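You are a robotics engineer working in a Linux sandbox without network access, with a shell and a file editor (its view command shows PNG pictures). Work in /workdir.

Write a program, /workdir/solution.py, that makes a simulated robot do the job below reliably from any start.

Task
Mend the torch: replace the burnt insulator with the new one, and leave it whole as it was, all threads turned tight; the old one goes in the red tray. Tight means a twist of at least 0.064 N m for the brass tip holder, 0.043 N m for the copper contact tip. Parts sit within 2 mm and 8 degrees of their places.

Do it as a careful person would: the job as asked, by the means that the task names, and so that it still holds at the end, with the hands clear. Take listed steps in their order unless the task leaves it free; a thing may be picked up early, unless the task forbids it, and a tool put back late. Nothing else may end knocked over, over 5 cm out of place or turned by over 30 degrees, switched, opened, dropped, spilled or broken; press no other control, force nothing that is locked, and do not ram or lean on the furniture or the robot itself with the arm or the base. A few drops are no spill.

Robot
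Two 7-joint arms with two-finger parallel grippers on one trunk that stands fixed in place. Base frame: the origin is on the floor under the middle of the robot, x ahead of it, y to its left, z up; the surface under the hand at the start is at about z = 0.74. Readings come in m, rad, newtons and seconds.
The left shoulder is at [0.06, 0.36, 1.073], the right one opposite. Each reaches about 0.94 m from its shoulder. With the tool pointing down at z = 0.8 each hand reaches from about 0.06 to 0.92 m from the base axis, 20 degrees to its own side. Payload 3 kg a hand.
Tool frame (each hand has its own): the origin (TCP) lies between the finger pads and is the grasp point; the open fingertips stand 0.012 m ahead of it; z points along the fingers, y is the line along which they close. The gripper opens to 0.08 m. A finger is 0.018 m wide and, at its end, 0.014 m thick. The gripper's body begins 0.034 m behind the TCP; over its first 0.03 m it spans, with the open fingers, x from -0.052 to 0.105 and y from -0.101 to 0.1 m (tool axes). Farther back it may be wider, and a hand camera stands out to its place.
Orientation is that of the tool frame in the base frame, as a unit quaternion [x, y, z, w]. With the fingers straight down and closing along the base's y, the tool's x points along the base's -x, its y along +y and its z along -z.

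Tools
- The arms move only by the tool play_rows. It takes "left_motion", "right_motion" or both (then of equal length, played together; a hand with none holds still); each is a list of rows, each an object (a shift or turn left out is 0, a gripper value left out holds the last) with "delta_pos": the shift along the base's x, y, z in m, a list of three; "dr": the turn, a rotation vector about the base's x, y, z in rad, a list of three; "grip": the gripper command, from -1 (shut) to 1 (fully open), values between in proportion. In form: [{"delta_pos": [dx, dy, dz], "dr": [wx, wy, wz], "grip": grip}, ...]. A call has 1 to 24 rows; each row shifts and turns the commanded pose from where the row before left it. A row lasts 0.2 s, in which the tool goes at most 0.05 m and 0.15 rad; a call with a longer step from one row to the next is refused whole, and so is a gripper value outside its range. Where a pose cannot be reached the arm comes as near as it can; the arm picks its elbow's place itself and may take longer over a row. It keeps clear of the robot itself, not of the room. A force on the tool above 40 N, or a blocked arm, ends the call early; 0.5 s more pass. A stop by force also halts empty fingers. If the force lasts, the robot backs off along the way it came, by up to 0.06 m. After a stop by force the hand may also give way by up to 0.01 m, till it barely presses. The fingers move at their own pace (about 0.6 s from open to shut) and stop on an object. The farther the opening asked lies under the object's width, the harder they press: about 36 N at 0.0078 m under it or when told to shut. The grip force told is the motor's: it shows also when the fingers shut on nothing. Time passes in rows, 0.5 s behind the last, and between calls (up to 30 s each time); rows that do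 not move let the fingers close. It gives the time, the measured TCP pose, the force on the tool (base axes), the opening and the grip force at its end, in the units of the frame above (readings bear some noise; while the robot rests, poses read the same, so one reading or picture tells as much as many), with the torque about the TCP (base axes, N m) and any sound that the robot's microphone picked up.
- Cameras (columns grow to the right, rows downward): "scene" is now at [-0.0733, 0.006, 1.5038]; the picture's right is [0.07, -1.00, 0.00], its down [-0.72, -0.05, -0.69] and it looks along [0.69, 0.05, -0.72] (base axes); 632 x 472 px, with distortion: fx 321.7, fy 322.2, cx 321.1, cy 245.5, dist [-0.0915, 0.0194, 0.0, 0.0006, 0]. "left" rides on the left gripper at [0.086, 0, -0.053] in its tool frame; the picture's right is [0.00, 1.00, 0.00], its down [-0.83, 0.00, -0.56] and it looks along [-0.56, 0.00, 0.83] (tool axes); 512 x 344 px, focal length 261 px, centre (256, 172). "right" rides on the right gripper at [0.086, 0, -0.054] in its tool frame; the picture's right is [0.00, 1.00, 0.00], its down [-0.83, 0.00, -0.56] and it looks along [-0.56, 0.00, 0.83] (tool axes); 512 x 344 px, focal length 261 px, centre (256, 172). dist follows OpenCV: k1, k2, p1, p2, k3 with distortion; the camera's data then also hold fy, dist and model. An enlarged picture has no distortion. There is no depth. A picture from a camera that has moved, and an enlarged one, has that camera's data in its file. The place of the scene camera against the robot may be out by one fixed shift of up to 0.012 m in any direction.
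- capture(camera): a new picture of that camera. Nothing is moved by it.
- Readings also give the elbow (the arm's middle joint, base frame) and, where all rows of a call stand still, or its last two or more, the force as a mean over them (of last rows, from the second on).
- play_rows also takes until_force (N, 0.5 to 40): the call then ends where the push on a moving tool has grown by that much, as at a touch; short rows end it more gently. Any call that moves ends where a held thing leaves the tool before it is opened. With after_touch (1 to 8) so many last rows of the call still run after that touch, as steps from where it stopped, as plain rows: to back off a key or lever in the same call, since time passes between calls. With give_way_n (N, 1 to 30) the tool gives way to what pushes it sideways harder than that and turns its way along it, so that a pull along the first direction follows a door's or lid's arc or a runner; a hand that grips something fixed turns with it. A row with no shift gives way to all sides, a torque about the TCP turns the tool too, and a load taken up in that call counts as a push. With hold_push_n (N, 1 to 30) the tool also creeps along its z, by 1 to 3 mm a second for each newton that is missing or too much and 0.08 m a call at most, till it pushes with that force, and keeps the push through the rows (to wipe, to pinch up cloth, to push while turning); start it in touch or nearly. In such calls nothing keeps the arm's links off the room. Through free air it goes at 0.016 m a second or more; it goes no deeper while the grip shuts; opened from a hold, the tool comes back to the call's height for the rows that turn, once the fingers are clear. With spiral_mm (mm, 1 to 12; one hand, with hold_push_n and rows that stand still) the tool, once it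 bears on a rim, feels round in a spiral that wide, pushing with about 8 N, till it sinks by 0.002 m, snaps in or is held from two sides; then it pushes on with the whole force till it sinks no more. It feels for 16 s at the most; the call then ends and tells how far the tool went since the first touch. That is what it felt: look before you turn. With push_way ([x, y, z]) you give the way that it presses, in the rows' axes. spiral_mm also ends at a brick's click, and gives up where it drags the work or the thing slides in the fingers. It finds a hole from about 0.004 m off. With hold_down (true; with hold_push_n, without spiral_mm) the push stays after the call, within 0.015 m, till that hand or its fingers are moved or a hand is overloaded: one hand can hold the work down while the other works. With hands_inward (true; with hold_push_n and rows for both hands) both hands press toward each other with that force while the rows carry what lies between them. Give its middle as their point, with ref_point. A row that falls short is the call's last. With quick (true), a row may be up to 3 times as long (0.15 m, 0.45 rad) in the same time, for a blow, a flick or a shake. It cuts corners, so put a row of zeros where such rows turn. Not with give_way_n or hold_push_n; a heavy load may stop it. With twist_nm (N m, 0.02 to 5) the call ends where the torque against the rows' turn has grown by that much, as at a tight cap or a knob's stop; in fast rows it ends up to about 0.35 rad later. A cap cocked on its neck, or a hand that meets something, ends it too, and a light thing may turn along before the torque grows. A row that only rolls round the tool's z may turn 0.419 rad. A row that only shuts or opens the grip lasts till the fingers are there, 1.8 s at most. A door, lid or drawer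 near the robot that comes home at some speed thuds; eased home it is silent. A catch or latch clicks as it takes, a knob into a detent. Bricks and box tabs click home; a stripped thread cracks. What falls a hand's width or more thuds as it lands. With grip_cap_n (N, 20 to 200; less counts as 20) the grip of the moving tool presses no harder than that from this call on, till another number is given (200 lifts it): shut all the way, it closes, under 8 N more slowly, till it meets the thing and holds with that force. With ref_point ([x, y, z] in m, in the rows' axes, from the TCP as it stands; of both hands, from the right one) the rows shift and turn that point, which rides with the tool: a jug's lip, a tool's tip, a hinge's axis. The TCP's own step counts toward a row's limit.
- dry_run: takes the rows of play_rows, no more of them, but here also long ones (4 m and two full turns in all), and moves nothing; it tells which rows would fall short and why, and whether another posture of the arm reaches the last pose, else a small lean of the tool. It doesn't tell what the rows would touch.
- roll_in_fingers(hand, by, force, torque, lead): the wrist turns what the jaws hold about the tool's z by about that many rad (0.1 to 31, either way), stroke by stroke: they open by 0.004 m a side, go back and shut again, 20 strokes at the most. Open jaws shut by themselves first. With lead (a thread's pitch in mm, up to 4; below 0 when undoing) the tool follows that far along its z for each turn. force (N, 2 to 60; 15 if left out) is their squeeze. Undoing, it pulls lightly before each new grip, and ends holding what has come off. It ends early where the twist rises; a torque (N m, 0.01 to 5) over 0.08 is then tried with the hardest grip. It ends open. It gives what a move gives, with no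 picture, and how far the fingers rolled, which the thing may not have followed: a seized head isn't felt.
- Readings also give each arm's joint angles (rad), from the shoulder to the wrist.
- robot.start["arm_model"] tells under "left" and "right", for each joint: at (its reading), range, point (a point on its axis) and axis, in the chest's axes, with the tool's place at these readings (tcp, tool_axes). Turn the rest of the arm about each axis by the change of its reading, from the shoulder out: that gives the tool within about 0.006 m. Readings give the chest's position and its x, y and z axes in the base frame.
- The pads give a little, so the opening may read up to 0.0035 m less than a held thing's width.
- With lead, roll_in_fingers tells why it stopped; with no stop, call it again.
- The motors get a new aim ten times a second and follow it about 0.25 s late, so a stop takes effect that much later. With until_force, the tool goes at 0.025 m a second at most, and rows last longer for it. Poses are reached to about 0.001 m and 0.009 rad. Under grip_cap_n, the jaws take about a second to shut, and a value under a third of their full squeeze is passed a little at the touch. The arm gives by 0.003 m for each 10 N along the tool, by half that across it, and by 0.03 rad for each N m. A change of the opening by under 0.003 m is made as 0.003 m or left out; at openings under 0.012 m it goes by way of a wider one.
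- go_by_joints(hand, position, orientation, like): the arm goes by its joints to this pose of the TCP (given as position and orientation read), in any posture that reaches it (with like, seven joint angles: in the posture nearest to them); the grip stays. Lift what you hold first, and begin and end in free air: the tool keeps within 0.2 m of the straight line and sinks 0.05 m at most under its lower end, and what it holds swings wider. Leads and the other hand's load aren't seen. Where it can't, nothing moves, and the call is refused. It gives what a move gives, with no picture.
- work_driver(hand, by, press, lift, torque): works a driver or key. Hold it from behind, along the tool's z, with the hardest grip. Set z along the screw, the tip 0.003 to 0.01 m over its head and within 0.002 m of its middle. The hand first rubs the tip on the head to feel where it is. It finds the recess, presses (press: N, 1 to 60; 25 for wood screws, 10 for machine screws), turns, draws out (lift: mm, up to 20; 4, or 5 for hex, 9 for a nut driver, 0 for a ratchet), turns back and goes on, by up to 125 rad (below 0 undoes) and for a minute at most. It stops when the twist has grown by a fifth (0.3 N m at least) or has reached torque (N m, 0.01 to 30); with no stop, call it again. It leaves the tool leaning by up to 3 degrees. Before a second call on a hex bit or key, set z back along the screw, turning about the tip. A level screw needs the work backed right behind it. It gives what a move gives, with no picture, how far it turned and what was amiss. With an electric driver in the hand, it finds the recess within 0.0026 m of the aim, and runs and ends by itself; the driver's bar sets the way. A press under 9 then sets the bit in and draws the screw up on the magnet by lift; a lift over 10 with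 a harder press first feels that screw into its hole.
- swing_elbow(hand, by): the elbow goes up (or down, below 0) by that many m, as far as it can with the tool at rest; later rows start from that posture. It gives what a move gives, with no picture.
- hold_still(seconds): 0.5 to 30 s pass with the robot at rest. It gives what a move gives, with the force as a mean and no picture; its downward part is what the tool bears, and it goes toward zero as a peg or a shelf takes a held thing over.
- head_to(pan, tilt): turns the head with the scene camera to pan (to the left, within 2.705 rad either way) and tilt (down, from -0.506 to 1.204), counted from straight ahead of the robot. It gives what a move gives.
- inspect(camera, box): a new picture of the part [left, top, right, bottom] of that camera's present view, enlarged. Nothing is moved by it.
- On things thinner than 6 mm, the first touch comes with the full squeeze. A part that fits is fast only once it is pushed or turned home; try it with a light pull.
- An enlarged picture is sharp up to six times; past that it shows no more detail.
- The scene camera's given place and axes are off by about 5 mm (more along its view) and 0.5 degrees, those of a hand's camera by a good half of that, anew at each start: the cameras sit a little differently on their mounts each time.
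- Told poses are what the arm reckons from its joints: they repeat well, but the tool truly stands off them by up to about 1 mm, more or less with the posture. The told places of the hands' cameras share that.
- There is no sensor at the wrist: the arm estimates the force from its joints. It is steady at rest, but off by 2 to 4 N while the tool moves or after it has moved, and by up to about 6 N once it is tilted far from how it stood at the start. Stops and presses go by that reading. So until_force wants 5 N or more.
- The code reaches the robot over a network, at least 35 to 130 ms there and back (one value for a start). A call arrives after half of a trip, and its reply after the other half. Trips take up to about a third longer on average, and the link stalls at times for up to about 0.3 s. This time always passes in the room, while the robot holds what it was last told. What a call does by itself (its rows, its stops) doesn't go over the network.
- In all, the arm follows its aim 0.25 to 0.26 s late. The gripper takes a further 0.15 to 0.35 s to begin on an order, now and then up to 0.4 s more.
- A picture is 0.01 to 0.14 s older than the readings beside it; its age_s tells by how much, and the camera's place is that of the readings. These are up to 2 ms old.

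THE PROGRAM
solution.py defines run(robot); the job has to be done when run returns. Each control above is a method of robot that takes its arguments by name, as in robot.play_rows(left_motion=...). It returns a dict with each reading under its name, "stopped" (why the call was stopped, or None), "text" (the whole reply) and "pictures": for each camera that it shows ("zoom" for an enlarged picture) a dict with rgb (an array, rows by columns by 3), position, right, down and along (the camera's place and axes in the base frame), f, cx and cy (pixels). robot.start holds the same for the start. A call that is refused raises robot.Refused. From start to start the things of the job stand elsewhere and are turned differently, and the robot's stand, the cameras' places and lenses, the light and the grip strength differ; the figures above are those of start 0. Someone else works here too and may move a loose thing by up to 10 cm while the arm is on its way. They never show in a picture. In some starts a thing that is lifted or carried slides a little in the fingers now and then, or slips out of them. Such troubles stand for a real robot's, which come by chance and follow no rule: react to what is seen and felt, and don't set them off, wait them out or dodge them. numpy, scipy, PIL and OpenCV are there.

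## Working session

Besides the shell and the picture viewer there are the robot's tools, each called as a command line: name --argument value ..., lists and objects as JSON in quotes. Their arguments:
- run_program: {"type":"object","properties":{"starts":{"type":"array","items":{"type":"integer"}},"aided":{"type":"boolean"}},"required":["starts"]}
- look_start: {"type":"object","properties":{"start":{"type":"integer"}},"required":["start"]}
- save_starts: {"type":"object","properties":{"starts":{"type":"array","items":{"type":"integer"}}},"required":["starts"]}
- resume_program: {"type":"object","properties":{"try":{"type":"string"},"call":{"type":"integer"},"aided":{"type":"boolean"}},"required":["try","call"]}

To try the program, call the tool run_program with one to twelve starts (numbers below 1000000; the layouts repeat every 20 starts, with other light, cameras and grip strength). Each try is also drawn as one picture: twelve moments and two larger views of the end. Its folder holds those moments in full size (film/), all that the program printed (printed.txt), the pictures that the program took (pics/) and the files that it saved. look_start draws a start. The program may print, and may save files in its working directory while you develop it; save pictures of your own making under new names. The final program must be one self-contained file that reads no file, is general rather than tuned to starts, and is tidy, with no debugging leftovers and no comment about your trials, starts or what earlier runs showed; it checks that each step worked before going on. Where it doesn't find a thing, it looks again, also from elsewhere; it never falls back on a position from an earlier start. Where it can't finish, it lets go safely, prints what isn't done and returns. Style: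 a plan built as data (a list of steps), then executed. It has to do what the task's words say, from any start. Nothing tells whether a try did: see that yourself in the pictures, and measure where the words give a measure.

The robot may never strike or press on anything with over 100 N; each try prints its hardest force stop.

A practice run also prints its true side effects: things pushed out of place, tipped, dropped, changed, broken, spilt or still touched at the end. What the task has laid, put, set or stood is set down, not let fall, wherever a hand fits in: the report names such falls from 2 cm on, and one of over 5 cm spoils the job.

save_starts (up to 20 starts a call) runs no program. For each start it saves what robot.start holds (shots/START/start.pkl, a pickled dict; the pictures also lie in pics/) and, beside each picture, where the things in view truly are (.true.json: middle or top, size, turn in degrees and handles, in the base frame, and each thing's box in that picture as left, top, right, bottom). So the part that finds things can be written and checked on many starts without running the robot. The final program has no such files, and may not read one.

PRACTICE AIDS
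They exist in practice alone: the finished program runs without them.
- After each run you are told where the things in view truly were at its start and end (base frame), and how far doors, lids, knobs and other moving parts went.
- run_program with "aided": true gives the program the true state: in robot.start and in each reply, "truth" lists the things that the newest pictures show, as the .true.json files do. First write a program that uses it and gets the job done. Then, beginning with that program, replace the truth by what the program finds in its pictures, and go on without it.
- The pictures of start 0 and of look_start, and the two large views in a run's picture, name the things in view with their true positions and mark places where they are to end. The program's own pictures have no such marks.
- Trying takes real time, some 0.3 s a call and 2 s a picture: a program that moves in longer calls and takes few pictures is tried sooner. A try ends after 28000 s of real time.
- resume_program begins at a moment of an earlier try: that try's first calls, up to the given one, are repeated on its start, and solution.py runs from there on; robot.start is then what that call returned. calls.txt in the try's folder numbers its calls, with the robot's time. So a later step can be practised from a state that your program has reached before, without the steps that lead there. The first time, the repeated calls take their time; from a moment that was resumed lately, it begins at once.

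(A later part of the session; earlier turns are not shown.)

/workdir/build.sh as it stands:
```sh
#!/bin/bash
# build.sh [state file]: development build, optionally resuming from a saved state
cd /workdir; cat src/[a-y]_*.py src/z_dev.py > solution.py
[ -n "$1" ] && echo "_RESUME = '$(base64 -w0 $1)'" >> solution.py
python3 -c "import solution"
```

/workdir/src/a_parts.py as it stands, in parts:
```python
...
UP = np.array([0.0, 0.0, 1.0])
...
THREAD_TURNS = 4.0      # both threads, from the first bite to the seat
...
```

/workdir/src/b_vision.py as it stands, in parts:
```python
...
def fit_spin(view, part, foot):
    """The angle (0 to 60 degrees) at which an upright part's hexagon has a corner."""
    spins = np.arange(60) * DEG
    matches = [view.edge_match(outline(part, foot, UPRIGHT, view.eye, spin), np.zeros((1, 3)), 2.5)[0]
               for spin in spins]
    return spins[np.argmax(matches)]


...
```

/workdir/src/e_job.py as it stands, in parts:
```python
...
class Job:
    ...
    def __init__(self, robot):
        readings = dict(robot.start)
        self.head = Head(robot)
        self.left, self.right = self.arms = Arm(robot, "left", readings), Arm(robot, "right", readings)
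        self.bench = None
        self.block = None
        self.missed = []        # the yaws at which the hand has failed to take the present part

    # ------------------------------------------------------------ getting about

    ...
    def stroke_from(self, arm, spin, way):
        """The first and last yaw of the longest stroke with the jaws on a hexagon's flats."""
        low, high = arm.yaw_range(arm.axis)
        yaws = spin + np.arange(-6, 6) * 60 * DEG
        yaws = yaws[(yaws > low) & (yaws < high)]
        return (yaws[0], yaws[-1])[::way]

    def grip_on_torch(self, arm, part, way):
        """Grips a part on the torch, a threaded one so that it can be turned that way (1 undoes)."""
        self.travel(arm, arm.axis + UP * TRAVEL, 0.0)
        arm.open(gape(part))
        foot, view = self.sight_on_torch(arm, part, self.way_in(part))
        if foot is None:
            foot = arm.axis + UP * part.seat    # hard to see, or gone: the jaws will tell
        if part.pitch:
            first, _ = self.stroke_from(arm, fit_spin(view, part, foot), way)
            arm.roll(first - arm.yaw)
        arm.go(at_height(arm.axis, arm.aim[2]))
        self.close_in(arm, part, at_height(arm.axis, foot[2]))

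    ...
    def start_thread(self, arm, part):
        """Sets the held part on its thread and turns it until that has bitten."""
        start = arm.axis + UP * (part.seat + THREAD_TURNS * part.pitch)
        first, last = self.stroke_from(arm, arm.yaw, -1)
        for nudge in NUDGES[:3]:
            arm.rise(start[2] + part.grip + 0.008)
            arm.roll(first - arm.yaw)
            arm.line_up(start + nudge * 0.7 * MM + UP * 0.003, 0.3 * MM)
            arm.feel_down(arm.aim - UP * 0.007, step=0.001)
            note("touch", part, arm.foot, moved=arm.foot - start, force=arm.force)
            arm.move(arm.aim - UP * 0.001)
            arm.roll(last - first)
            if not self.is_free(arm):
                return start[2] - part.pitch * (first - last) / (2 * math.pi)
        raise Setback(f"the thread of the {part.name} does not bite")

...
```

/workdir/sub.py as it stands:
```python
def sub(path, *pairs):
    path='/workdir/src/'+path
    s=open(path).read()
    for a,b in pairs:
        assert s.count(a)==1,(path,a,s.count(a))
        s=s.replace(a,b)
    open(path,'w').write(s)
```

```bash
cd /workdir && for r in 053_start68 053_start64 053_start61; do echo "## $r"; sed -n '/^== .*screw the tip holder tight/,/^== .*fit the diffuser/p' runs/$r/log.txt | grep -v "room\|twist" | cut -c1-170 | tail -14; done
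```

```text
## 053_start68
[752] sight holder @[381.3 76.8 739.8] err=[-0.7 0.8 -0.2] tilt=0 yaw=118.0 match=0.55 tint=0.11 moved=[-0.83 0.73 0. ]
[755] sight holder @[381.1 76.4 739.8] err=[-0.9 0.4 -0.2] tilt=0 yaw=118.0 match=0.57 tint=0.07 moved=[-0.17 -0.41 0. ]
[760] sight holder @[380.9 76. 739.8] err=[-1.1 -0. -0.2] tilt=0 yaw=118.0 match=0.54 tint=0.16 moved=[-0.38 -0.36 0. ]
[767] in hand holder @[549.8 19.8 909. ] err=[-0.2 -0.2 -1. ] tilt=0 yaw=118.0 match=0.51 moved=[-0. -0.17 0.12]
[778] touch holder @[550.1 19.3 893. ] moved=[-0.15 -1.08 0.2 ] force=[-0.6 -1.4 1. ]
[781] pull holder @[548.4 19.9 905.4] rise=0.0 force=[-5.1 -4.1 -4.9]
[833] sight holder @[550.3 20.2 888. ] err=[0.3 0.2 0. ] tilt=0 yaw=164.0 match=0.58 tint=0.07 moved=[ 0.09 -0.17 -0.72]
[835] sight holder @[550.2 19.9 887.6] err=[ 0.2 -0.1 -0.4] tilt=0 yaw=137.0 match=0.6 tint=0.09 moved=[-0.02 -0.51 -1.12]
[835] spins holder @[550.2 19.9 887.6] spins=[45. 16.]
[842] sight holder @[550.2 20.4 887.8] err=[ 0.2 0.4 -0.2] tilt=0 yaw=137.0 match=0.53 tint=0.08 moved=[-0.01 0.02 -0.92]
[844] sight holder @[550.2 19.7 887.9] err=[ 0.2 -0.3 -0.1] tilt=0 yaw=137.0 match=0.58 tint=0.08 moved=[-0.03 -0.68 -0.83]
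[844] spins holder @[550.2 19.7 887.9] spins=[17. 16.]
[847] sight holder @[550.2 19.6 888.3] err=[ 0.2 -0.4 0.3] tilt=0 yaw=137.0 match=0.62 tint=0.08 moved=[-0.03 -0.78 -2.5 ]
== [847] t=1334.7 fit the diffuser
## 053_start64
[870] sight holder @[440. 253.7 741.1] err=[1. 0.7 1.1] tilt=0 yaw=-64.0 match=0.53 tint=0.09 moved=[0.26 0.22 0. ]
[873] sight holder @[439.8 253.7 741.1] err=[0.8 0.7 1.1] tilt=0 yaw=-64.0 match=0.59 tint=0.16 moved=[-0.16 -0.01 0. ]
[878] sight holder @[439.9 253.3 741.1] err=[0.9 0.3 1.1] tilt=0 yaw=-64.0 match=0.61 tint=0.09 moved=[ 0.06 -0.41 0. ]
[885] in hand holder @[550.3 120.6 909.2] err=[1.3 0.6 1.2] tilt=0 yaw=-64.0 match=0.63 moved=[0. 0.3 0.43]
[897] touch holder @[550.6 120. 895. ] moved=[-0.14 -0.81 0.9 ] force=[-0.1 -1.9 0. ]
[900] pull holder @[549.7 120.5 907.9] rise=0.0 force=[-1.4 -5.7 -5. ]
[948] sight holder @[550.8 120.7 889.6] err=[0.8 0.7 1.6] tilt=0 yaw=-103.0 match=0.59 tint=0.06 moved=[ 0.02 -0.03 -0.51]
[950] sight holder @[550.7 120.6 889.4] err=[0.7 0.6 1.4] tilt=0 yaw=-128.0 match=0.65 tint=0.07 moved=[-0.01 -0.2 -0.74]
[950] spins holder @[550.7 120.6 889.4] spins=[17. 52.]
[959] sight holder @[550.8 120.6 889.3] err=[0.8 0.6 1.3] tilt=0 yaw=-128.0 match=0.61 tint=0.02 moved=[ 0.07 -0.15 -0.81]
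[961] sight holder @[550.8 120.8 889.3] err=[0.8 0.8 1.3] tilt=0 yaw=-128.0 match=0.64 tint=0.08 moved=[-0. -0.01 -0.84]
[961] spins holder @[550.8 120.8 889.3] spins=[51. 52.]
[964] sight holder @[550.7 120.6 889.8] err=[0.7 0.6 1.8] tilt=0 yaw=-128.0 match=0.62 tint=0.07 moved=[-0.01 -0.15 -2.36]
== [964] t=1475.4 fit the diffuser
## 053_start61
[581] sight holder @[457.9 152.3 740.3] err=[-0.1 0.3 0.3] tilt=0 yaw=90.0 match=0.52 tint=0.03 moved=[-0.17 -0.4 0. ]
[584] sight holder @[457.5 152.8 740.3] err=[-0.5 0.8 0.3] tilt=0 yaw=90.0 match=0.58 tint=0.08 moved=[-0.37 0.41 0. ]
[589] sight holder @[457.6 153. 740.3] err=[-0.4 1. 0.3] tilt=0 yaw=90.0 match=0.54 tint=0.12 moved=[-0.03 0.15 0. ]
[596] in hand holder @[600. 121.7 910.2] err=[-0. 0.7 0.2] tilt=1 yaw=90.0 match=0.57 moved=[-0. 0.43 -0.07]
[602] touch holder @[599.9 120.8 894.1] moved=[-0.31 0.19 0.8 ] force=[-1. -0.9 -1.3]
[605] pull holder @[599.5 120.2 906.3] rise=0.0 force=[-2.9 -1.4 -6.8]
[641] sight holder @[600.2 120.3 888.4] err=[0.2 0.3 0.4] tilt=0 yaw=116.0 match=0.62 tint=0.08 moved=[ 0. -0.31 -0.87]
[643] sight holder @[600. 120.1 888.4] err=[-0. 0.1 0.4] tilt=0 yaw=88.0 match=0.58 tint=0.09 moved=[-0.28 -0.51 -0.95]
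[643] spins holder @[600. 120.1 888.4] spins=[57. 28.]
[652] sight holder @[600.2 120.2 888.7] err=[0.2 0.2 0.7] tilt=0 yaw=88.0 match=0.6 tint=0.05 moved=[ 0.01 -0.37 -0.63]
[654] sight holder @[600.2 120.4 888.6] err=[0.2 0.4 0.6] tilt=0 yaw=88.0 match=0.56 tint=0.07 moved=[-0.07 -0.13 -0.67]
[654] spins holder @[600.2 120.4 888.6] spins=[28. 28.]
[657] sight holder @[600.2 120.4 888.3] err=[0.2 0.4 0.3] tilt=0 yaw=88.0 match=0.63 tint=0.2 moved=[-0.08 -0.15 -3.05]
== [657] t=952.1 fit the diffuser
```

```bash
cd /workdir && python3 - <<'E'
from sub import sub
sub('e_job.py',
('''        self.missed = []        # the yaws at which the hand has failed to take the present part
''','''        self.missed = []        # the yaws at which the hand has failed to take the present part
        self.spins = {}         # how the hexagons of the threaded parts stood at first
'''),
('''            first, _ = self.stroke_from(arm, fit_spin(view, part, foot), way)
''','''            spin = fit_spin(view, part, foot)
            self.spins.setdefault(part, spin)
            first, _ = self.stroke_from(arm, spin, way)
'''),
('''        """Sets the held part on its thread and turns it until that has bitten."""
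        start = arm.axis + UP * (part.seat + THREAD_TURNS * part.pitch)
        first, last = self.stroke_from(arm, arm.yaw, -1)
''','''        """Sets the held part on its thread, facing as it did at first, and turns it until that has bitten."""
        start = arm.axis + UP * (part.seat + THREAD_TURNS * part.pitch)
        first, last = self.stroke_from(arm, self.spins[part], -1)
'''))
E
./build.sh
```

```text
(no output)
```

run_program --starts '[2011,2012,2013,2014,2015,2016,2017,2019]' --aided true

```text
start 2011: the program ran to its end; ended at 1106 s after 769 calls; force stops 0; side effects: none; picture: runs/068_start2011/film.png
truly, at the start (base frame, m): new insulator middle [0.517, 0.097, 0.746], turned -1.0 degrees; copper contact tip middle [0.55, 0.02, 0.927], turned -90.0 degrees; silver nozzle middle [0.55, 0.02, 0.897], turned -90.0 degrees; mig scrap top [0.602, -0.144, 0.744], turned -114.0 degrees; red tray middle [0.602, -0.144, 0.752], turned -114.0 degrees
truly, at the end (base frame, m): silver nozzle middle [0.55, 0.021, 0.898], turned -89.0 degrees; burnt insulator middle [0.607, -0.144, 0.75], turned -59.0 degrees; mig scrap top [0.602, -0.144, 0.744], turned -114.0 degrees; grooved blue roller middle [0.525, 0.47, 0.746], turned -90.0 degrees; plain black roller middle [0.525, 0.4, 0.746], turned -90.0 degrees
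Trying again: the silver nozzle has left the left hand.
The torch is mended.
calls 769 time 1106.3 real 857

start 2012: the program ran to its end; ended at 940 s after 653 calls; force stops 0; side effects: none; picture: runs/068_start2012/film.png
truly, at the start (base frame, m): new insulator middle [0.43, 0.218, 0.746], turned -123.0 degrees; copper contact tip middle [0.6, 0.07, 0.927], turned -90.0 degrees; silver nozzle middle [0.6, 0.07, 0.897], turned -90.0 degrees; mig scrap top [0.619, -0.098, 0.744], turned -123.0 degrees; red tray middle [0.619, -0.098, 0.752], turned -123.0 degrees; grooved yellow roller middle [0.575, 0.38, 0.746], turned -90.0 degrees; grooved yellow roller middle [0.643, 0.38, 0.746], turned -90.0 degrees; plain black roller middle [0.575, 0.45, 0.746], turned -90.0 degrees
truly, at the end (base frame, m): silver nozzle middle [0.6, 0.07, 0.897], turned -91.0 degrees; burnt insulator middle [0.625, -0.099, 0.75], turned -60.0 degrees; mig scrap top [0.619, -0.098, 0.744], turned -123.0 degrees
The torch is mended.
calls 653 time 939.6 real 730

start 2013: the program ran to its end; ended at 1120 s after 770 calls; force stops 0; side effects: none; picture: runs/068_start2013/film.png
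truly, at the start (base frame, m): new insulator middle [0.495, 0.042, 0.746], turned 81.0 degrees; copper contact tip middle [0.55, -0.08, 0.927], turned -90.0 degrees; silver nozzle middle [0.55, -0.08, 0.897], turned -90.0 degrees; mig scrap top [0.413, -0.093, 0.744], turned -153.0 degrees; red tray middle [0.413, -0.093, 0.752], turned -153.0 degrees
truly, at the end (base frame, m): silver nozzle middle [0.55, -0.08, 0.897], turned -90.0 degrees; burnt insulator middle [0.418, -0.093, 0.75], turned -90.0 degrees; mig scrap top [0.413, -0.093, 0.744], turned -153.0 degrees; grooved blue roller middle [0.525, 0.37, 0.746], turned -90.0 degrees; drive gear middle [0.525, 0.61, 0.75], turned -90.0 degrees
Trying again: the brass tip holder has left the left hand.
Trying again: the brass tip holder is not to be found.
Trying again: something is in the way of the fingers at the brass tip holder.
The torch is mended.
calls 770 time 1120.5 real 875

start 2014: the program ran to its end; ended at 982 s after 692 calls; force stops 0; side effects: none; picture: runs/068_start2014/film.png
truly, at the start (base frame, m): new insulator middle [0.607, 0.154, 0.746], turned 102.0 degrees; silver nozzle middle [0.65, 0.07, 0.897], turned -90.0 degrees; mig scrap top [0.583, -0.066, 0.744], turned -166.0 degrees; grooved yellow roller middle [0.625, 0.38, 0.746], turned -90.0 degrees; plain black roller middle [0.625, 0.45, 0.746], turned -90.0 degrees; grooved yellow roller middle [0.693, 0.38, 0.746], turned -90.0 degrees; grooved blue roller middle [0.693, 0.45, 0.746], turned -90.0 degrees
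truly, at the end (base frame, m): copper contact tip middle [0.65, 0.07, 0.927], turned 149.0 degrees; silver nozzle middle [0.65, 0.07, 0.897], turned -90.0 degrees; burnt insulator middle [0.587, -0.067, 0.75], turned -92.0 degrees; mig scrap top [0.583, -0.066, 0.744], turned -166.0 degrees
The torch is mended.
calls 692 time 981.9 real 763

start 2015: the program ran to its end; ended at 1000 s after 669 calls; force stops 0; side effects: none; picture: runs/068_start2015/film.png
truly, at the start (base frame, m): new insulator middle [0.414, 0.125, 0.746], turned 38.0 degrees; copper contact tip middle [0.55, 0.02, 0.927], turned -90.0 degrees; silver nozzle middle [0.55, 0.02, 0.897], turned -90.0 degrees; mig scrap top [0.629, -0.186, 0.744], turned -97.0 degrees; red tray middle [0.629, -0.186, 0.752], turned -97.0 degrees; long holed plate middle [0.654, -0.49, 0.77], turned -90.0 degrees; long plain rib middle [0.602, -0.49, 0.77], turned -90.0 degrees; long holed plate middle [0.706, -0.49, 0.77], turned -90.0 degrees
truly, at the end (base frame, m): silver nozzle middle [0.55, 0.02, 0.897], turned -89.0 degrees; burnt insulator middle [0.635, -0.184, 0.75], turned -44.0 degrees; mig scrap top [0.629, -0.186, 0.744], turned -97.0 degrees; grooved blue roller middle [0.525, 0.47, 0.746], turned -90.0 degrees; plain black roller middle [0.525, 0.4, 0.746], turned -90.0 degrees; long plain rib middle [0.602, -0.49, 0.77], turned -90.0 degrees
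The torch is mended.
calls 669 time 1000.1 real 768

start 2016: the program ran to its end; ended at 999 s after 685 calls; force stops 0; side effects: none; picture: runs/068_start2016/film.png
truly, at the start (base frame, m): new insulator middle [0.698, 0.152, 0.746], turned -170.0 degrees; copper contact tip middle [0.6, 0.07, 0.927], turned -90.0 degrees; silver nozzle middle [0.6, 0.07, 0.897], turned -90.0 degrees; mig scrap top [0.673, -0.099, 0.744], turned 33.0 degrees; grooved yellow roller middle [0.575, 0.38, 0.746], turned -90.0 degrees
truly, at the end (base frame, m): silver nozzle middle [0.6, 0.07, 0.897], turned -90.0 degrees; burnt insulator middle [0.677, -0.099, 0.75], turned -85.0 degrees; mig scrap top [0.673, -0.099, 0.744], turned 33.0 degrees
The torch is mended.
calls 685 time 999.0 real 759

start 2017: the program ran to its end; ended at 1103 s after 759 calls; force stops 0; side effects: none; picture: runs/068_start2017/film.png
truly, at the start (base frame, m): new insulator middle [0.534, 0.051, 0.746], turned -142.0 degrees; copper contact tip middle [0.55, -0.03, 0.927], turned -90.0 degrees; silver nozzle middle [0.55, -0.03, 0.897], turned -90.0 degrees; mig scrap top [0.44, -0.107, 0.744], turned -1.0 degrees
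truly, at the end (base frame, m): silver nozzle middle [0.55, -0.03, 0.897], turned -90.0 degrees; burnt insulator middle [0.446, -0.104, 0.75], turned -90.0 degrees; mig scrap top [0.44, -0.106, 0.744], turned -1.0 degrees; grooved blue roller middle [0.525, 0.42, 0.746], turned -90.0 degrees
Trying again: the white gas diffuser is no longer where it stood.
The torch is mended.
calls 759 time 1103.2 real 844

start 2019: the program ran to its end; ended at 1228 s after 892 calls; force stops 0; side effects: none; picture: runs/068_start2019/film.png
truly, at the start (base frame, m): new insulator middle [0.562, -0.035, 0.746], turned -151.0 degrees; copper contact tip middle [0.65, -0.03, 0.927], turned -90.0 degrees; silver nozzle middle [0.65, -0.03, 0.897], turned -90.0 degrees; mig scrap top [0.634, -0.159, 0.744], turned -75.0 degrees
truly, at the end (base frame, m): silver nozzle middle [0.651, -0.03, 0.897], turned -90.0 degrees; burnt insulator middle [0.639, -0.157, 0.75], turned -133.0 degrees; mig scrap top [0.634, -0.159, 0.744], turned -75.0 degrees
The torch is mended.
calls 892 time 1227.9 real 965
```

```bash
cd /workdir && for d in runs/068_*; do echo -n "$d "; for p in holder tip; do echo -n "$p: "; grep -E "(sight|in hand) $p .*yaw=" $d/log.txt | tail -1 | sed -E 's/.*err=(\[[^]]*\]) tilt=([0-9]+) yaw=([-0-9.]+).*/\3 tilt \2 /' | tr '\n' ' '; done; grep -E "^\[[0-9]+\] sight (holder|tip)" $d/log.txt | awk '{print $3,$4,$5,$6}' | awk '!($1 in a){a[$1]=$0} {b[$1]=$0} END{for(k in a) printf "| %s z %s -> %s ", k, substr(a[k],length(a[k])-5), substr(b[k],length(b[k])-5)}'; grep -o "heard: [a-z]*" $d/log.txt | sort | uniq -c | tr '\n' ' '; echo; done; echo; grep -E "^==" runs/068_start2019/log.txt
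```

```text
runs/068_start2011 holder: -94.0 tilt 0  tip: -90.0 tilt 0  | tip z 913.3] -> 912.9] | holder z 889.2] -> 888.8]       1 heard: pop       1 heard: snap       1 heard: thud 
runs/068_start2012 holder: 133.0 tilt 0  tip: 149.0 tilt 0  | tip z 912.9] -> 913.5] | holder z 9 889. -> 889.4]       1 heard: pop       1 heard: snap 
runs/068_start2013 holder: 91.0 tilt 0  tip: 146.0 tilt 0  | tip z 913.6] -> 913.5] | holder z 4 889. -> 889.5]       1 heard: pop       1 heard: snap       1 heard: thud 
runs/068_start2014 holder: -170.0 tilt 0  tip: 149.0 tilt 0  | tip z 912.6] -> 912.9] | holder z 888.2] -> 888.2]       1 heard: pop       1 heard: snap 
runs/068_start2015 holder: -90.0 tilt 0  tip: -91.0 tilt 0  | tip z 913.2] -> 913.3] | holder z 888.7] -> 888.8]       1 heard: pop       1 heard: snap 
runs/068_start2016 holder: -90.0 tilt 0  tip: 148.0 tilt 0  | tip z 912.7] -> 912.6] | holder z 888.2] -> 888.1]       1 heard: pop       1 heard: snap 
runs/068_start2017 holder: -85.0 tilt 0  tip: 150.0 tilt 0  | tip z 913.4] -> 914.1] | holder z 8 889. -> 889.2]       1 heard: pop       1 heard: snap 
runs/068_start2019 holder: 149.0 tilt 0  tip: -92.0 tilt 0  | tip z 912.1] -> 911.8] | holder z 8 888. -> 887.6]       1 heard: pop       1 heard: snap 

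== [0] t=0.0 clear the view
== [2] t=5.3 find the torch
== [54] t=73.4 map the bench
== [67] t=88.3 pull off the nozzle
== [93] t=129.6 unscrew the contact tip
== [179] t=245.9 lift off the diffuser
== [201] t=276.4 unscrew the tip holder
== [283] t=395.2 lift off the spacer
== [307] t=427.8 put the burnt insulator in the tray
== [333] t=468.7 fit the new insulator
== [374] t=527.1 fit the spacer
== [461] t=643.4 screw the tip holder tight
== [547] t=759.5 fit the diffuser
== [742] t=1018.0 screw the contact tip tight
== [835] t=1133.6 push the nozzle on
== [884] t=1212.3 check the tray
== [890] t=1223.4 take the hands away
```

```bash
cd /workdir && sed -n '/^== .*fit the new insulator/,/^== .*screw the contact/p' runs/068_start2019/log.txt | grep -v "room\|twist" | cut -c1-170
```

```text
== [333] t=468.7 fit the new insulator
[340] sight insula @[562.7 -34.7 739.6] err=[ 0.7 0.3 -0.4] tilt=0 yaw=-151.0 match=0.66 tint=0.09 moved=[0.83 0.3 0. ]
[344] sight insula @[562.3 -35. 739.6] err=[ 0.3 -0. -0.4] tilt=0 yaw=-151.0 match=0.62 tint=0.16 moved=[-0.47 -0.33 0. ]
[349] sight insula @[561.8 -35.1 739.6] err=[-0.2 -0.1 -0.4] tilt=0 yaw=-151.0 match=0.6 tint=0.15 moved=[-0.89 -0.04 0. ]
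[356] in hand insula @[648.8 -29.2 908.8] err=[-0.2 -0.2 -0.2] tilt=0 yaw=-151.0 match=0.46 moved=[ 0. 1.03 -0.45]
[369] probe insula @[649.9 -29.6 890.4] moved=[-0.14 0.19 -3.2 ] force=[-1.5 0. -0.4]
[370] down insula @[650.1 -29.7 867.4] short=-0.2 force=[-0.1 1.5 4.6]
[374] sight insula @[650. -29.8 866.8] err=[ 0. 0.2 -1.2] tilt=0 yaw=-151.0 match=0.36 tint=0.16 moved=[-0. -0.02 -3.79]
== [374] t=527.1 fit the spacer
[381] sight ring @[480.3 76.4 739.6] err=[ 0.3 0.4 -0.4] tilt=0 yaw=-150.0 match=0.65 tint=0.32 moved=[0.2 0.14 0. ]
[384] sight ring @[480.4 76.5 739.6] err=[ 0.4 0.5 -0.4] tilt=0 yaw=-150.0 match=0.61 tint=0.17 moved=[0.06 0.19 0. ]
[389] sight ring @[480.2 76.8 739.6] err=[ 0.2 0.8 -0.4] tilt=0 yaw=-150.0 match=0.6 tint=0.16 moved=[-0.27 0.36 0. ]
[396] in hand ring @[649.9 -28.8 909.6] err=[-0.1 1.2 -0.4] tilt=0 yaw=-150.0 match=0.52 moved=[ 0. 0.57 -0.45]
[402] probe ring @[650. -29.5 893. ] moved=[-0.01 0.27 -0.6 ] force=[-3.4 0.8 3.7]
[407] probe ring @[650.8 -30. 893.3] moved=[ 0.79 -0.23 -0.3 ] force=[-1.6 1.8 5.1]
[413] probe ring @[649.8 -29.5 892.6] moved=[-0.27 0.28 -1. ] force=[-1.3 1.8 0.9]
[417] probe ring @[650.5 -29.2 892.8] moved=[ 0.49 0.57 -0.8 ] force=[-2.3 1.5 4.9]
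[422] probe ring @[650. -29.9 893.3] moved=[-0.01 -0.13 -0.3 ] force=[-1.6 -0.5 3.4]
[427] probe ring @[649.7 -29.2 892.1] moved=[-0.31 0.6 -1.5 ] force=[ 1.2 -0.2 -0.9]
[434] probe ring @[650.4 -30.5 893.5] moved=[ 0.33 -0.72 -0.1 ] force=[-1.3 1.4 5.3]
[439] probe ring @[651.3 -30. 893.5] moved=[ 1.29 -0.23 -0.1 ] force=[-2.9 2.1 6.4]
[443] probe ring @[650.6 -29.2 892.8] moved=[ 0.59 0.57 -0.8 ] force=[-1.8 1.5 5.5]
[453] probe ring @[650.5 -28.8 891.3] moved=[ 0.49 0.97 -2.3 ] force=[-1. -0.4 0.4]
[457] down ring @[650.1 -29.2 879.4] short=-0.2 force=[ 0. -0.9 0.9]
[461] sight ring @[650.3 -29.6 879.6] err=[ 0.3 0.4 -0.4] tilt=0 yaw=-151.0 match=0.54 tint=0.13 moved=[ 0.27 0.16 -2.94]
== [461] t=643.4 screw the tip holder tight
[468] sight holder @[488. 19.9 739.6] err=[ 0. 0.9 -0.4] tilt=0 yaw=119.0 match=0.52 tint=0.09 moved=[0.33 0.37 0. ]
[471] sight holder @[488. 19.8 739.6] err=[-0. 0.8 -0.4] tilt=0 yaw=119.0 match=0.58 tint=0.09 moved=[-0.04 -0.05 0. ]
[474] sight holder @[487.7 19.9 739.6] err=[-0.3 0.9 -0.4] tilt=0 yaw=119.0 match=0.56 tint=0.07 moved=[-0.34 0.13 0. ]
[481] in hand holder @[649.1 -29.2 908.4] err=[ 0.1 -0.2 -0.6] tilt=1 yaw=119.0 match=0.58 moved=[ 0. 0.34 -0.15]
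[490] touch holder @[650. -29.5 892.7] moved=[-0.03 0.27 0.1 ] force=[-0.5 1.1 0. ]
[493] pull holder @[649.6 -30.1 906.5] rise=0.0 force=[ 2.4 -0.9 -4. ]
[531] sight holder @[650. -29.5 887.6] err=[ 0. 0.5 -0.4] tilt=0 yaw=179.0 match=0.67 tint=0.13 moved=[ 0. 0.27 -0.95]
[533] sight holder @[650.1 -29.6 887.5] err=[ 0.1 0.4 -0.5] tilt=0 yaw=150.0 match=0.59 tint=0.07 moved=[ 0.09 0.16 -1.09]
[533] spins holder @[650.1 -29.6 887.5] spins=[ 1. 31.]
[542] sight holder @[650. -29.5 887.8] err=[ 0. 0.5 -0.2] tilt=0 yaw=149.0 match=0.68 tint=0.09 moved=[-0. 0.3 -0.76]
[544] sight holder @[650.1 -29.6 887.7] err=[ 0.1 0.4 -0.3] tilt=0 yaw=149.0 match=0.59 tint=0.07 moved=[ 0.1 0.17 -0.9 ]
[544] spins holder @[650.1 -29.6 887.7] spins=[29. 27.]
[547] sight holder @[650.2 -29.6 887.6] err=[ 0.2 0.4 -0.4] tilt=0 yaw=149.0 match=0.56 tint=0.25 moved=[ 0.13 0.22 -2.94]
== [547] t=759.5 fit the diffuser
[556] sight diffus @[530.7 53.1 739.6] err=[-0.3 1.1 -0.4] tilt=0 yaw=-91.0 match=0.62 tint=0.02 moved=[0.39 0.84 0. ]
[559] sight diffus @[530.1 52.6 739.6] err=[-0.9 0.6 -0.4] tilt=0 yaw=-91.0 match=0.59 tint=0.07 moved=[-0.54 -0.56 0. ]
[564] sight diffus @[529.8 52.7 739.6] err=[-1.2 0.7 -0.4] tilt=0 yaw=-91.0 match=0.52 tint=0.05 moved=[-0.86 0.13 0. ]
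[571] in hand diffus @[648.8 -29.1 933.2] err=[-0.2 0.9 -0.8] tilt=0 yaw=-91.0 match=0.37 moved=[-0. 1.03 0.12]
[576] probe diffus @[650. -29.6 915. ] moved=[-0.06 0.16 -2.6 ] force=[-1.2 1.3 -1.2]
[580] down diffus @[650. -29.7 909.9] short=12.3 force=[-0.4 -1. -0.2]
[585] probe diffus @[650.2 -29.7 910. ] moved=[0.17 0.06 0.1 ] force=[-3.1 0.3 3.5]
[592] probe diffus @[650.5 -29.8 910. ] moved=[ 0.47 -0.01 0.1 ] force=[-2.7 4.3 4.7]
[598] probe diffus @[649.8 -29.8 910. ] moved=[-0.23 -0.04 0.1 ] force=[-1. 1.1 5.5]
[603] probe diffus @[650.4 -29.7 910. ] moved=[0.37 0.06 0.1 ] force=[-1.7 2.4 6.7]
[616] probe diffus @[650. -30. 909.7] moved=[-0.07 -0.25 -0.2 ] force=[0.1 7.9 3.3]
[624] probe diffus @[650. -29.9 910. ] moved=[ 0. -0.11 0.1 ] force=[-1.4 0.2 6.3]
[638] probe diffus @[650.5 -29.6 909.8] moved=[ 0.47 0.15 -0.1 ] force=[-2.9 7.7 5.3]
[652] probe diffus @[651.1 -29.7 910.7] moved=[1.08 0.05 0.81] force=[-13.4 11. 8.6]
[657] probe diffus @[650.7 -29.1 910.4] moved=[0.7 0.69 0.5 ] force=[-2.1 0.3 4.6]
[669] probe diffus @[649.9 -28.8 911.5] moved=[-0.1 1. 1.59] force=[ 5.6 -6.3 2.6]
[680] probe diffus @[649.8 -29.3 910.4] moved=[-0.2 0.43 0.5 ] force=[ 7.7 -1.7 2.7]
[694] probe diffus @[649.4 -29.3 912.5] moved=[-0.58 0.45 2.6 ] force=[8.1 7.6 7.8]
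[708] probe diffus @[649.5 -29.7 911.9] moved=[-0.5 0.08 2. ] force=[-3.8 19.5 9.3]
[722] probe diffus @[650.9 -29.8 911.7] moved=[ 0.84 -0.06 1.81] force=[-6.7 22.3 9.1]
[736] probe diffus @[650.8 -30. 911. ] moved=[ 0.81 -0.22 1.11] force=[-8.5 15.3 6.5]
[742] sight diffus @[650. -29.1 896.8] err=[ 0. 0.9 -1.2] tilt=0 yaw=-92.0 match=0.65 tint=0.18 moved=[ 0. 0.72 -3.73]
== [742] t=1018.0 screw the contact tip tight
```

```bash
cd /workdir && for r in 2011 2012 2013 2014 2015 2016 2017 2019; do echo "## $r"; sed -n '/^== .*screw the tip holder tight/,/^== .*fit the diffuser/p' runs/068_start$r/log.txt | grep -E "in hand|touch|pull" | cut -c1-170; done
```

```text
## 2011
[506] in hand holder @[550. 21.2 909.6] err=[0. 0.2 0.6] tilt=0 yaw=-103.0 match=0.57 moved=[-0. 0.37 -0.41]
[513] touch holder @[550.6 21.6 894. ] moved=[0.03 0.86 0.2 ] force=[-1.4 2.5 1.8]
[516] pull holder @[548.8 20.9 907. ] rise=0.0 force=[-5.4 2.3 -7.2]
## 2012
[417] in hand holder @[599.7 68.6 909.8] err=[-0.3 -1.4 2.8] tilt=0 yaw=-179.0 match=0.6 moved=[-0. -0.15 -0.26]
[424] touch holder @[600.8 70.5 896.1] moved=[ 0.03 -0.11 2.2 ] force=[ 1.5 -0.3 -0.7]
[427] pull holder @[600.2 70.5 908.4] rise=0.0 force=[ 1.9 -0.9 -5.3]
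## 2013
[532] in hand holder @[550.5 -78.7 910.6] err=[-0.5 0.3 1.6] tilt=0 yaw=58.0 match=0.57 moved=[0. 0.4 0.03]
[539] touch holder @[550.1 -79. 894.7] moved=[-0.12 0.3 0.6 ] force=[-1.1 0.6 0. ]
[542] pull holder @[550. -79.2 906.6] rise=0.0 force=[-1.6 0.4 -4.5]
## 2014
[430] in hand holder @[651. 70.8 909.1] err=[ 1. 0.8 -0.9] tilt=0 yaw=158.0 match=0.66 moved=[ 0. -0.9 0.55]
[436] touch holder @[650.6 70.2 893.5] moved=[0.73 0.3 0.7 ] force=[1.2 0.2 2.1]
[439] pull holder @[649.2 70.3 905.9] rise=0.0 force=[ 2.9 0.9 -2.1]
## 2015
[420] in hand holder @[549. 20.2 909.6] err=[-1. 0.2 0.6] tilt=0 yaw=-116.0 match=0.54 moved=[-0. -0.2 -0.11]
[427] touch holder @[549.4 19.9 894.5] moved=[-0.03 -0.24 0.9 ] force=[-1.4 0.5 -0.4]
[430] pull holder @[550.3 19.9 907.1] rise=0.0 force=[ 2.5 -0.8 -3.4]
## 2016
[427] in hand holder @[599.9 70.7 908.9] err=[-0.1 -0.3 -0.1] tilt=0 yaw=-89.0 match=0.61 moved=[ 0. 0.22 -0.47]
[436] touch holder @[599.7 70.1 893.2] moved=[-0.19 -0.52 0.3 ] force=[-0.7 1.5 0.7]
[439] pull holder @[600.2 70. 905.9] rise=0.0 force=[ 6.2 -0.8 -3.7]
## 2017
[423] in hand holder @[550.5 -28.8 909.8] err=[0.5 1.2 1.8] tilt=1 yaw=164.0 match=0.5 moved=[ 0. 0.32 -0.27]
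[432] touch holder @[550.6 -29.7 894.9] moved=[ 0.18 -0.02 0.9 ] force=[-0.1 0. 2. ]
[435] pull holder @[550.3 -29.7 907.2] rise=0.0 force=[-2.6 0.3 -2.2]
## 2019
[481] in hand holder @[649.1 -29.2 908.4] err=[ 0.1 -0.2 -0.6] tilt=1 yaw=119.0 match=0.58 moved=[ 0. 0.34 -0.15]
[490] touch holder @[650. -29.5 892.7] moved=[-0.03 0.27 0.1 ] force=[-0.5 1.1 0. ]
[493] pull holder @[649.6 -30.1 906.5] rise=0.0 force=[ 2.4 -0.9 -4. ]
```

```bash
cd /workdir && cp -r src old/src_v10 && python3 final.py && python3 -c "import solution" && cp solution.py old/final/v3.py && sed -n 100,380p solution.py
```

```text
1751 lines
TINT_SHADOW = (0.12, -0.17)


# ---------------------------------------------------------------- pictures

def unit(vector):
    return vector / np.linalg.norm(vector, axis=-1, keepdims=True)


def turned(axis, angle):
    return Rotation.from_rotvec(axis * angle).as_matrix()


def at_height(place, z):
    return np.array([place[0], place[1], z])


def apart(a, b):
    """Distance along the table."""
    return math.hypot(a[0] - b[0], a[1] - b[1])


def off_by(angle, period):
    """How far an angle is from the nearest multiple of period."""
    return (angle + period / 2) % period - period / 2


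def heading_of(vector):
    return math.atan2(vector[1], vector[0])


def sample(image, pixels):
    """Values of an image at an (m, n, 2) array of pixels; zero outside it."""
    return cv2.remap(image, pixels.astype(np.float32), None, cv2.INTER_LINEAR)


class View:
    """A picture and its camera; mount is the camera's shift and turn off its told place."""

    def __init__(self, picture, mount=np.zeros(6)):
        self.picture = picture
        told = np.column_stack([picture["right"], picture["down"], picture["along"]])
        self.eye = np.asarray(picture["position"]) + told @ mount[:3]
        self.axes = told @ Rotation.from_rotvec(mount[3:]).as_matrix()
        self.focal = np.array([picture["f"], picture.get("fy", picture["f"])])
        self.centre = np.array([picture["cx"], picture["cy"]]) - 0.5
        self.size = np.array(picture["rgb"].shape[1::-1])
        self.lens = picture.get("dist")
        self.gradients = {}

    def pixel(self, points):
        local = (points - self.eye) @ self.axes
        flat = local[..., :2] / np.maximum(local[..., 2:], 1e-3)
        if self.lens is not None:
            r2 = np.minimum((flat ** 2).sum(-1, keepdims=True), 4.0)
            flat = flat * (1 + self.lens[0] * r2 + self.lens[1] * r2 ** 2)
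        return flat * self.focal + self.centre

    def shows(self, points):
        pixels = self.pixel(points)
        return ((pixels > 2) & (pixels < self.size - 3)).all(-1)

    def box_round(self, point, half_width):
        """The part of the picture that shows half_width on each side of a point."""
        half = self.focal[0] * half_width / max((point - self.eye) @ self.axes[:, 2], 0.01)
        half = np.clip(half / self.size[0], 1 / 12, 1 / 2) * self.size
        middle = np.clip(self.pixel(point), half, self.size - half)
        return [int(round(value)) for value in (*(middle - half), *(middle + half))]

    def behind(self, points, z):
        """Where the lines of sight through some points meet the height z."""
        return self.eye + (points - self.eye) * (z - self.eye[2]) / (points[..., 2:] - self.eye[2])

    def tints(self):
        """Log colour ratios, which hardly change with the light."""
        light = np.log(cv2.GaussianBlur(self.picture["rgb"].astype(np.float32), (0, 0), 0.8) + 8)
        return np.dstack([light[..., 0] - light[..., 1], light[..., 2] - light[..., 1]])

    def table_tint(self):
        tints = self.tints()
        green = (tints < -0.06).all(-1)
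        if green.sum() < 500:
            raise Trouble("the table is not in view")
        return np.median(tints[green], axis=0)

    def gradient(self, blur):
        if blur not in self.gradients:
            light = cv2.GaussianBlur(np.log(self.picture["rgb"].astype(np.float32) + 20), (0, 0), blur)
            dx, dy = (cv2.Sobel(light, -1, *way) * (0.31 * blur) for way in ((1, 0), (0, 1)))
            self.gradients[blur] = np.dstack([(dx * dx).mean(2), (dx * dy).mean(2), (dy * dy).mean(2)])
        return self.gradients[blur]

    def edge_match(self, edges, shifts, blur):
        """For each shift, how well the picture's edges run along the given ones (up to 1)."""
        points, tangents = edges
        middle = points + shifts.mean(0)
        tx, ty = unit(self.pixel(middle + tangents * 1e-4) - self.pixel(middle) + 1e-9).T
        scores = []
        for first in range(0, len(shifts), 2000):
            pixels = self.pixel(points + shifts[first:first + 2000, None])
            xx, xy, yy = np.moveaxis(sample(self.gradient(blur), pixels), -1, 0)
            across = np.maximum(xx * ty * ty - 2 * xy * tx * ty + yy * tx * tx, 0)
            along = np.sqrt(np.maximum(xx + yy - across, 0))
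            across = np.sqrt(across)
            scores.append(((across - along) / (across + 0.15)).mean(1))
        return np.concatenate(scores)


def circle(radius, height=0.0, count=48):
    """Points and tangents of a circle round the z axis."""
    angle = np.arange(count) * 2 * math.pi / count
    spoke = np.column_stack([np.cos(angle), np.sin(angle), np.zeros(count)])
    return spoke * radius + UP * height, np.cross(UP, spoke)


def segment(start, end, spacing=0.9):
    count = max(1, round(np.linalg.norm(end - start) / spacing))
    share = (np.arange(count)[:, None] + 0.5) / count
    return start + share * (end - start), np.tile(unit(end - start), (count, 1))


def joined(edges):
    return tuple(np.vstack(column) for column in zip(*edges))


def round_edges(part, eye):
    """Rims and outlines of a part's round faces, in mm in its own frame."""
    flats = part.hexagon[2] / 2 if part.hexagon else None
    edges = [circle(r, h, max(12, round(r * 6))) for h, r in part.outside + part.bore if r != flats]
    for (h0, r0), (h1, r1) in zip(part.outside, part.outside[1:]):
        if h1 - h0 < 2 or r0 == flats:
            continue
        cosine = (r0 + (r1 - r0) / (h1 - h0) * (eye[2] - h0)) / max(math.hypot(*eye[:2]), 1e-6)
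        for side in (-1, 1) if abs(cosine) < 1 else ():
            angle = math.atan2(eye[1], eye[0]) + side * math.acos(cosine)
            spoke = np.array([math.cos(angle), math.sin(angle), 0])
            edges.append(segment(spoke * r0 + UP * h0, spoke * r1 + UP * h1, max(0.9, (h1 - h0) / 30)))
    return edges


def hexagon_edges(part, spin):
    """Edges of a part's hexagon with a corner at the angle spin, in mm in its own frame."""
    low, high, flats = part.hexagon
    corners = [turned(UP, spin + k * 60 * DEG) @ AHEAD * flats / math.sqrt(3) for k in range(7)]
    edges = []
    for a, b in zip(corners, corners[1:]):
        edges += [segment(a + UP * h, b + UP * h) for h in (low, high)]
        edges.append(segment(a + UP * low, a + UP * high))
    return edges


def outline(part, foot, attitude, eye, spin=None):
    """The edges of a part that can be seen from eye; its hexagon too, if spin is given."""
    eye = attitude.T @ (eye - foot) / MM
    edges = round_edges(part, eye) + ([] if spin is None else hexagon_edges(part, spin))
    points, tangents = joined(edges)
    steps = np.geomspace(0.3, 100, 50)[:, None]
    ray = points[:, None] + unit(eye - points)[:, None] * steps
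    radius, height = np.hypot(ray[..., 0], ray[..., 1]), ray[..., 2]
    heights, radii = zip(*part.outside)
    solid = radius < np.interp(height, heights, radii, left=0, right=0) - 0.05
    solid &= radius > np.interp(height, *zip(*part.bore)) + 0.05
    seen = ~solid.any(1)
    return foot + points[seen] @ attitude.T * MM, tangents[seen] @ attitude.T


def best_shift(view, edges, ways, reach, tries=3):
    """The shift, up to reach along each of ways, that lays edges best on the picture.

    Returns the shift and the match. A way along the line of sight may be longer than a unit.
    """
    ways = np.array(ways)
    pixel = np.linalg.norm(edges[0].mean(0) - view.eye) / view.focal[0]
    ticks = [np.linspace(-r, r, 2 * math.ceil(r / (2.5 * pixel)) + 1) for r in np.broadcast_to(reach, len(ways))]
    grid = np.stack(np.meshgrid(*ticks), -1).reshape(-1, len(ways))
    scores = view.edge_match(edges, grid @ ways, 2.5)
    results = []
    for _ in range(tries):
        seed = grid[scores.argmax()]
        scores[np.linalg.norm(grid - seed, axis=1) < 4 * pixel] = -1
        simplex = np.vstack([np.zeros(len(ways)), 1.5 * np.eye(len(ways))])
        best = minimize(lambda x: -view.edge_match(edges, (seed + x * pixel)[None] @ ways, 1.5)[0], simplex[0],
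                        method="Nelder-Mead", options={"initial_simplex": simplex, "xatol": 0.05})
        results.append((-best.fun, (seed + best.x * pixel) @ ways))
    match, shift = max(results, key=lambda result: result[0])
    return shift, match


def fit_part(view, part, foot, ways, reach, attitude=UPRIGHT):
    """Where a part's foot is, within reach of a guess, and how well its edges match there."""
    match = 0.0
    for near in (reach, np.minimum(reach, 0.3 * MM)):
        points, tangents = outline(part, foot, attitude, view.eye)
        shown = view.shows(points)
        if shown.sum() < 20:
            return foot, 0.0
        shift, match = best_shift(view, (points[shown], tangents[shown]), ways, near)
        foot = foot + shift
    return foot, match


def fit_lying(view, part, middle, reach, heading, spread):
    """The foot and attitude of a part on its side with its top near a heading, and the match."""
    step = 6 * DEG if part is not NOZZLE else 4 * DEG
    for _ in range(2):
        fits = []
        for angle in heading + np.arange(-spread, spread + step / 2, step):
            attitude = turned(UP, angle) @ turned(LEFT, 90 * DEG + part.droop)
            foot = middle - attitude[:, 2] * part.height / 2
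            points, tangents = outline(part, foot, attitude, view.eye, 30 * DEG if part.hexagon else None)
            broadside = abs(tangents @ unit(middle - view.eye)) < 0.7
            shift, match = best_shift(view, (points[broadside], tangents[broadside]), (AHEAD, LEFT), reach, tries=1)
            fits.append((match, angle, middle + shift, foot + shift, attitude))
        match, heading, middle, foot, attitude = max(fits, key=lambda fit: fit[0])
        reach, spread, step = 0.002, step, step / 4
    return foot, attitude, match


def crossing(sightings):
    """Where some (eye, point) lines of sight meet. Bearings count far more than elevations."""
    normal, right = np.zeros((3, 3)), np.zeros(3)
    for eye, point in sightings:
        level = unit(np.cross(point - eye, UP))
        steep = unit(np.cross(level, point - eye))
        weights = np.outer(level, level) + 0.02 * np.outer(steep, steep)
        normal, right = normal + weights, right + weights @ point
    return np.linalg.solve(normal, right)


def fit_spin(view, part, foot):
    """The angle (0 to 60 degrees) at which an upright part's hexagon has a corner."""
    spins = np.arange(60) * DEG
    matches = [view.edge_match(outline(part, foot, UPRIGHT, view.eye, spin), np.zeros((1, 3)), 2.5)[0]
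               for spin in spins]
    return spins[np.argmax(matches)]


def fit_circles(view, centre, radii, ways, reach):
    """Where the middle of some level, concentric circles is, and how well they match."""
    points, tangents = joined([circle(radius) for radius in radii])
    shift, match = best_shift(view, (centre + points, tangents), ways, reach)
    return centre + shift, match


def tints_of(view, part, foot, attitude=UPRIGHT):
    """The colours on the side of a part that faces the camera and on its top."""
    heights = np.linspace(0.2, 0.8, 7) * part.height / MM
    rings = [circle(np.interp(h, *zip(*part.outside)) * MM, h * MM, 24) for h in heights]
    points, tangents = joined(rings)
    points, normals = foot + points @ attitude.T, np.cross(tangents, UP) @ attitude.T
    facing = (normals * unit(view.eye - points)).sum(1)
    side = points[facing > 0.6 * facing.max()]
    top = foot + circle((part.outside[-1][1] + part.bore[-1][1]) / 2 * MM, part.height, 24)[0] @ attitude.T
    return np.array([np.median(sample(view.tints(), view.pixel(face)[None])[0], axis=0) for face in (side, top)])


def body_points(part, foot, attitude=UPRIGHT, margin=0.0):
    return foot + np.vstack([circle(r * MM + margin, h * MM + math.copysign(margin, h - 1), 16)[0]
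                             for h, r in part.outside]) @ attitude.T


def hull_of(pixels, shape):
    """A mask of the convex patch round some (column, row) pixels."""
    return cv2.fillConvexPoly(np.zeros(shape, np.uint8), cv2.convexHull(pixels.astype(np.int32)), 1) > 0


def stands_out(view, part, foot, attitude, table_tint, off_tint):
    """Tells whether a part's colour ends at its outline, as it does not on a larger thing of that colour."""
    tints = view.tints() - table_tint
    inner, outer = (hull_of(view.pixel(body_points(part, foot, attitude, margin)), tints.shape[:2])
                    for margin in (0.002, 0.004))
    within = min(off_tint + 0.15, 0.4 * np.linalg.norm(part.tint))
    alike = np.linalg.norm(tints[outer & ~inner] - part.tint, axis=1) < within
    return alike.sum() <= 0.1 * alike.size


# ---------------------------------------------------------------- the arms

FINGERS_DOWN = np.diag([-1.0, 1.0, -1.0])
LENS_PLACE = np.array([0.086, 0.0, -0.0535])
LENS_AXES = np.array([[0.0, -0.8264, -0.563], [1.0, 0.0, 0.0], [0.0, -0.563, 0.8264]])
```

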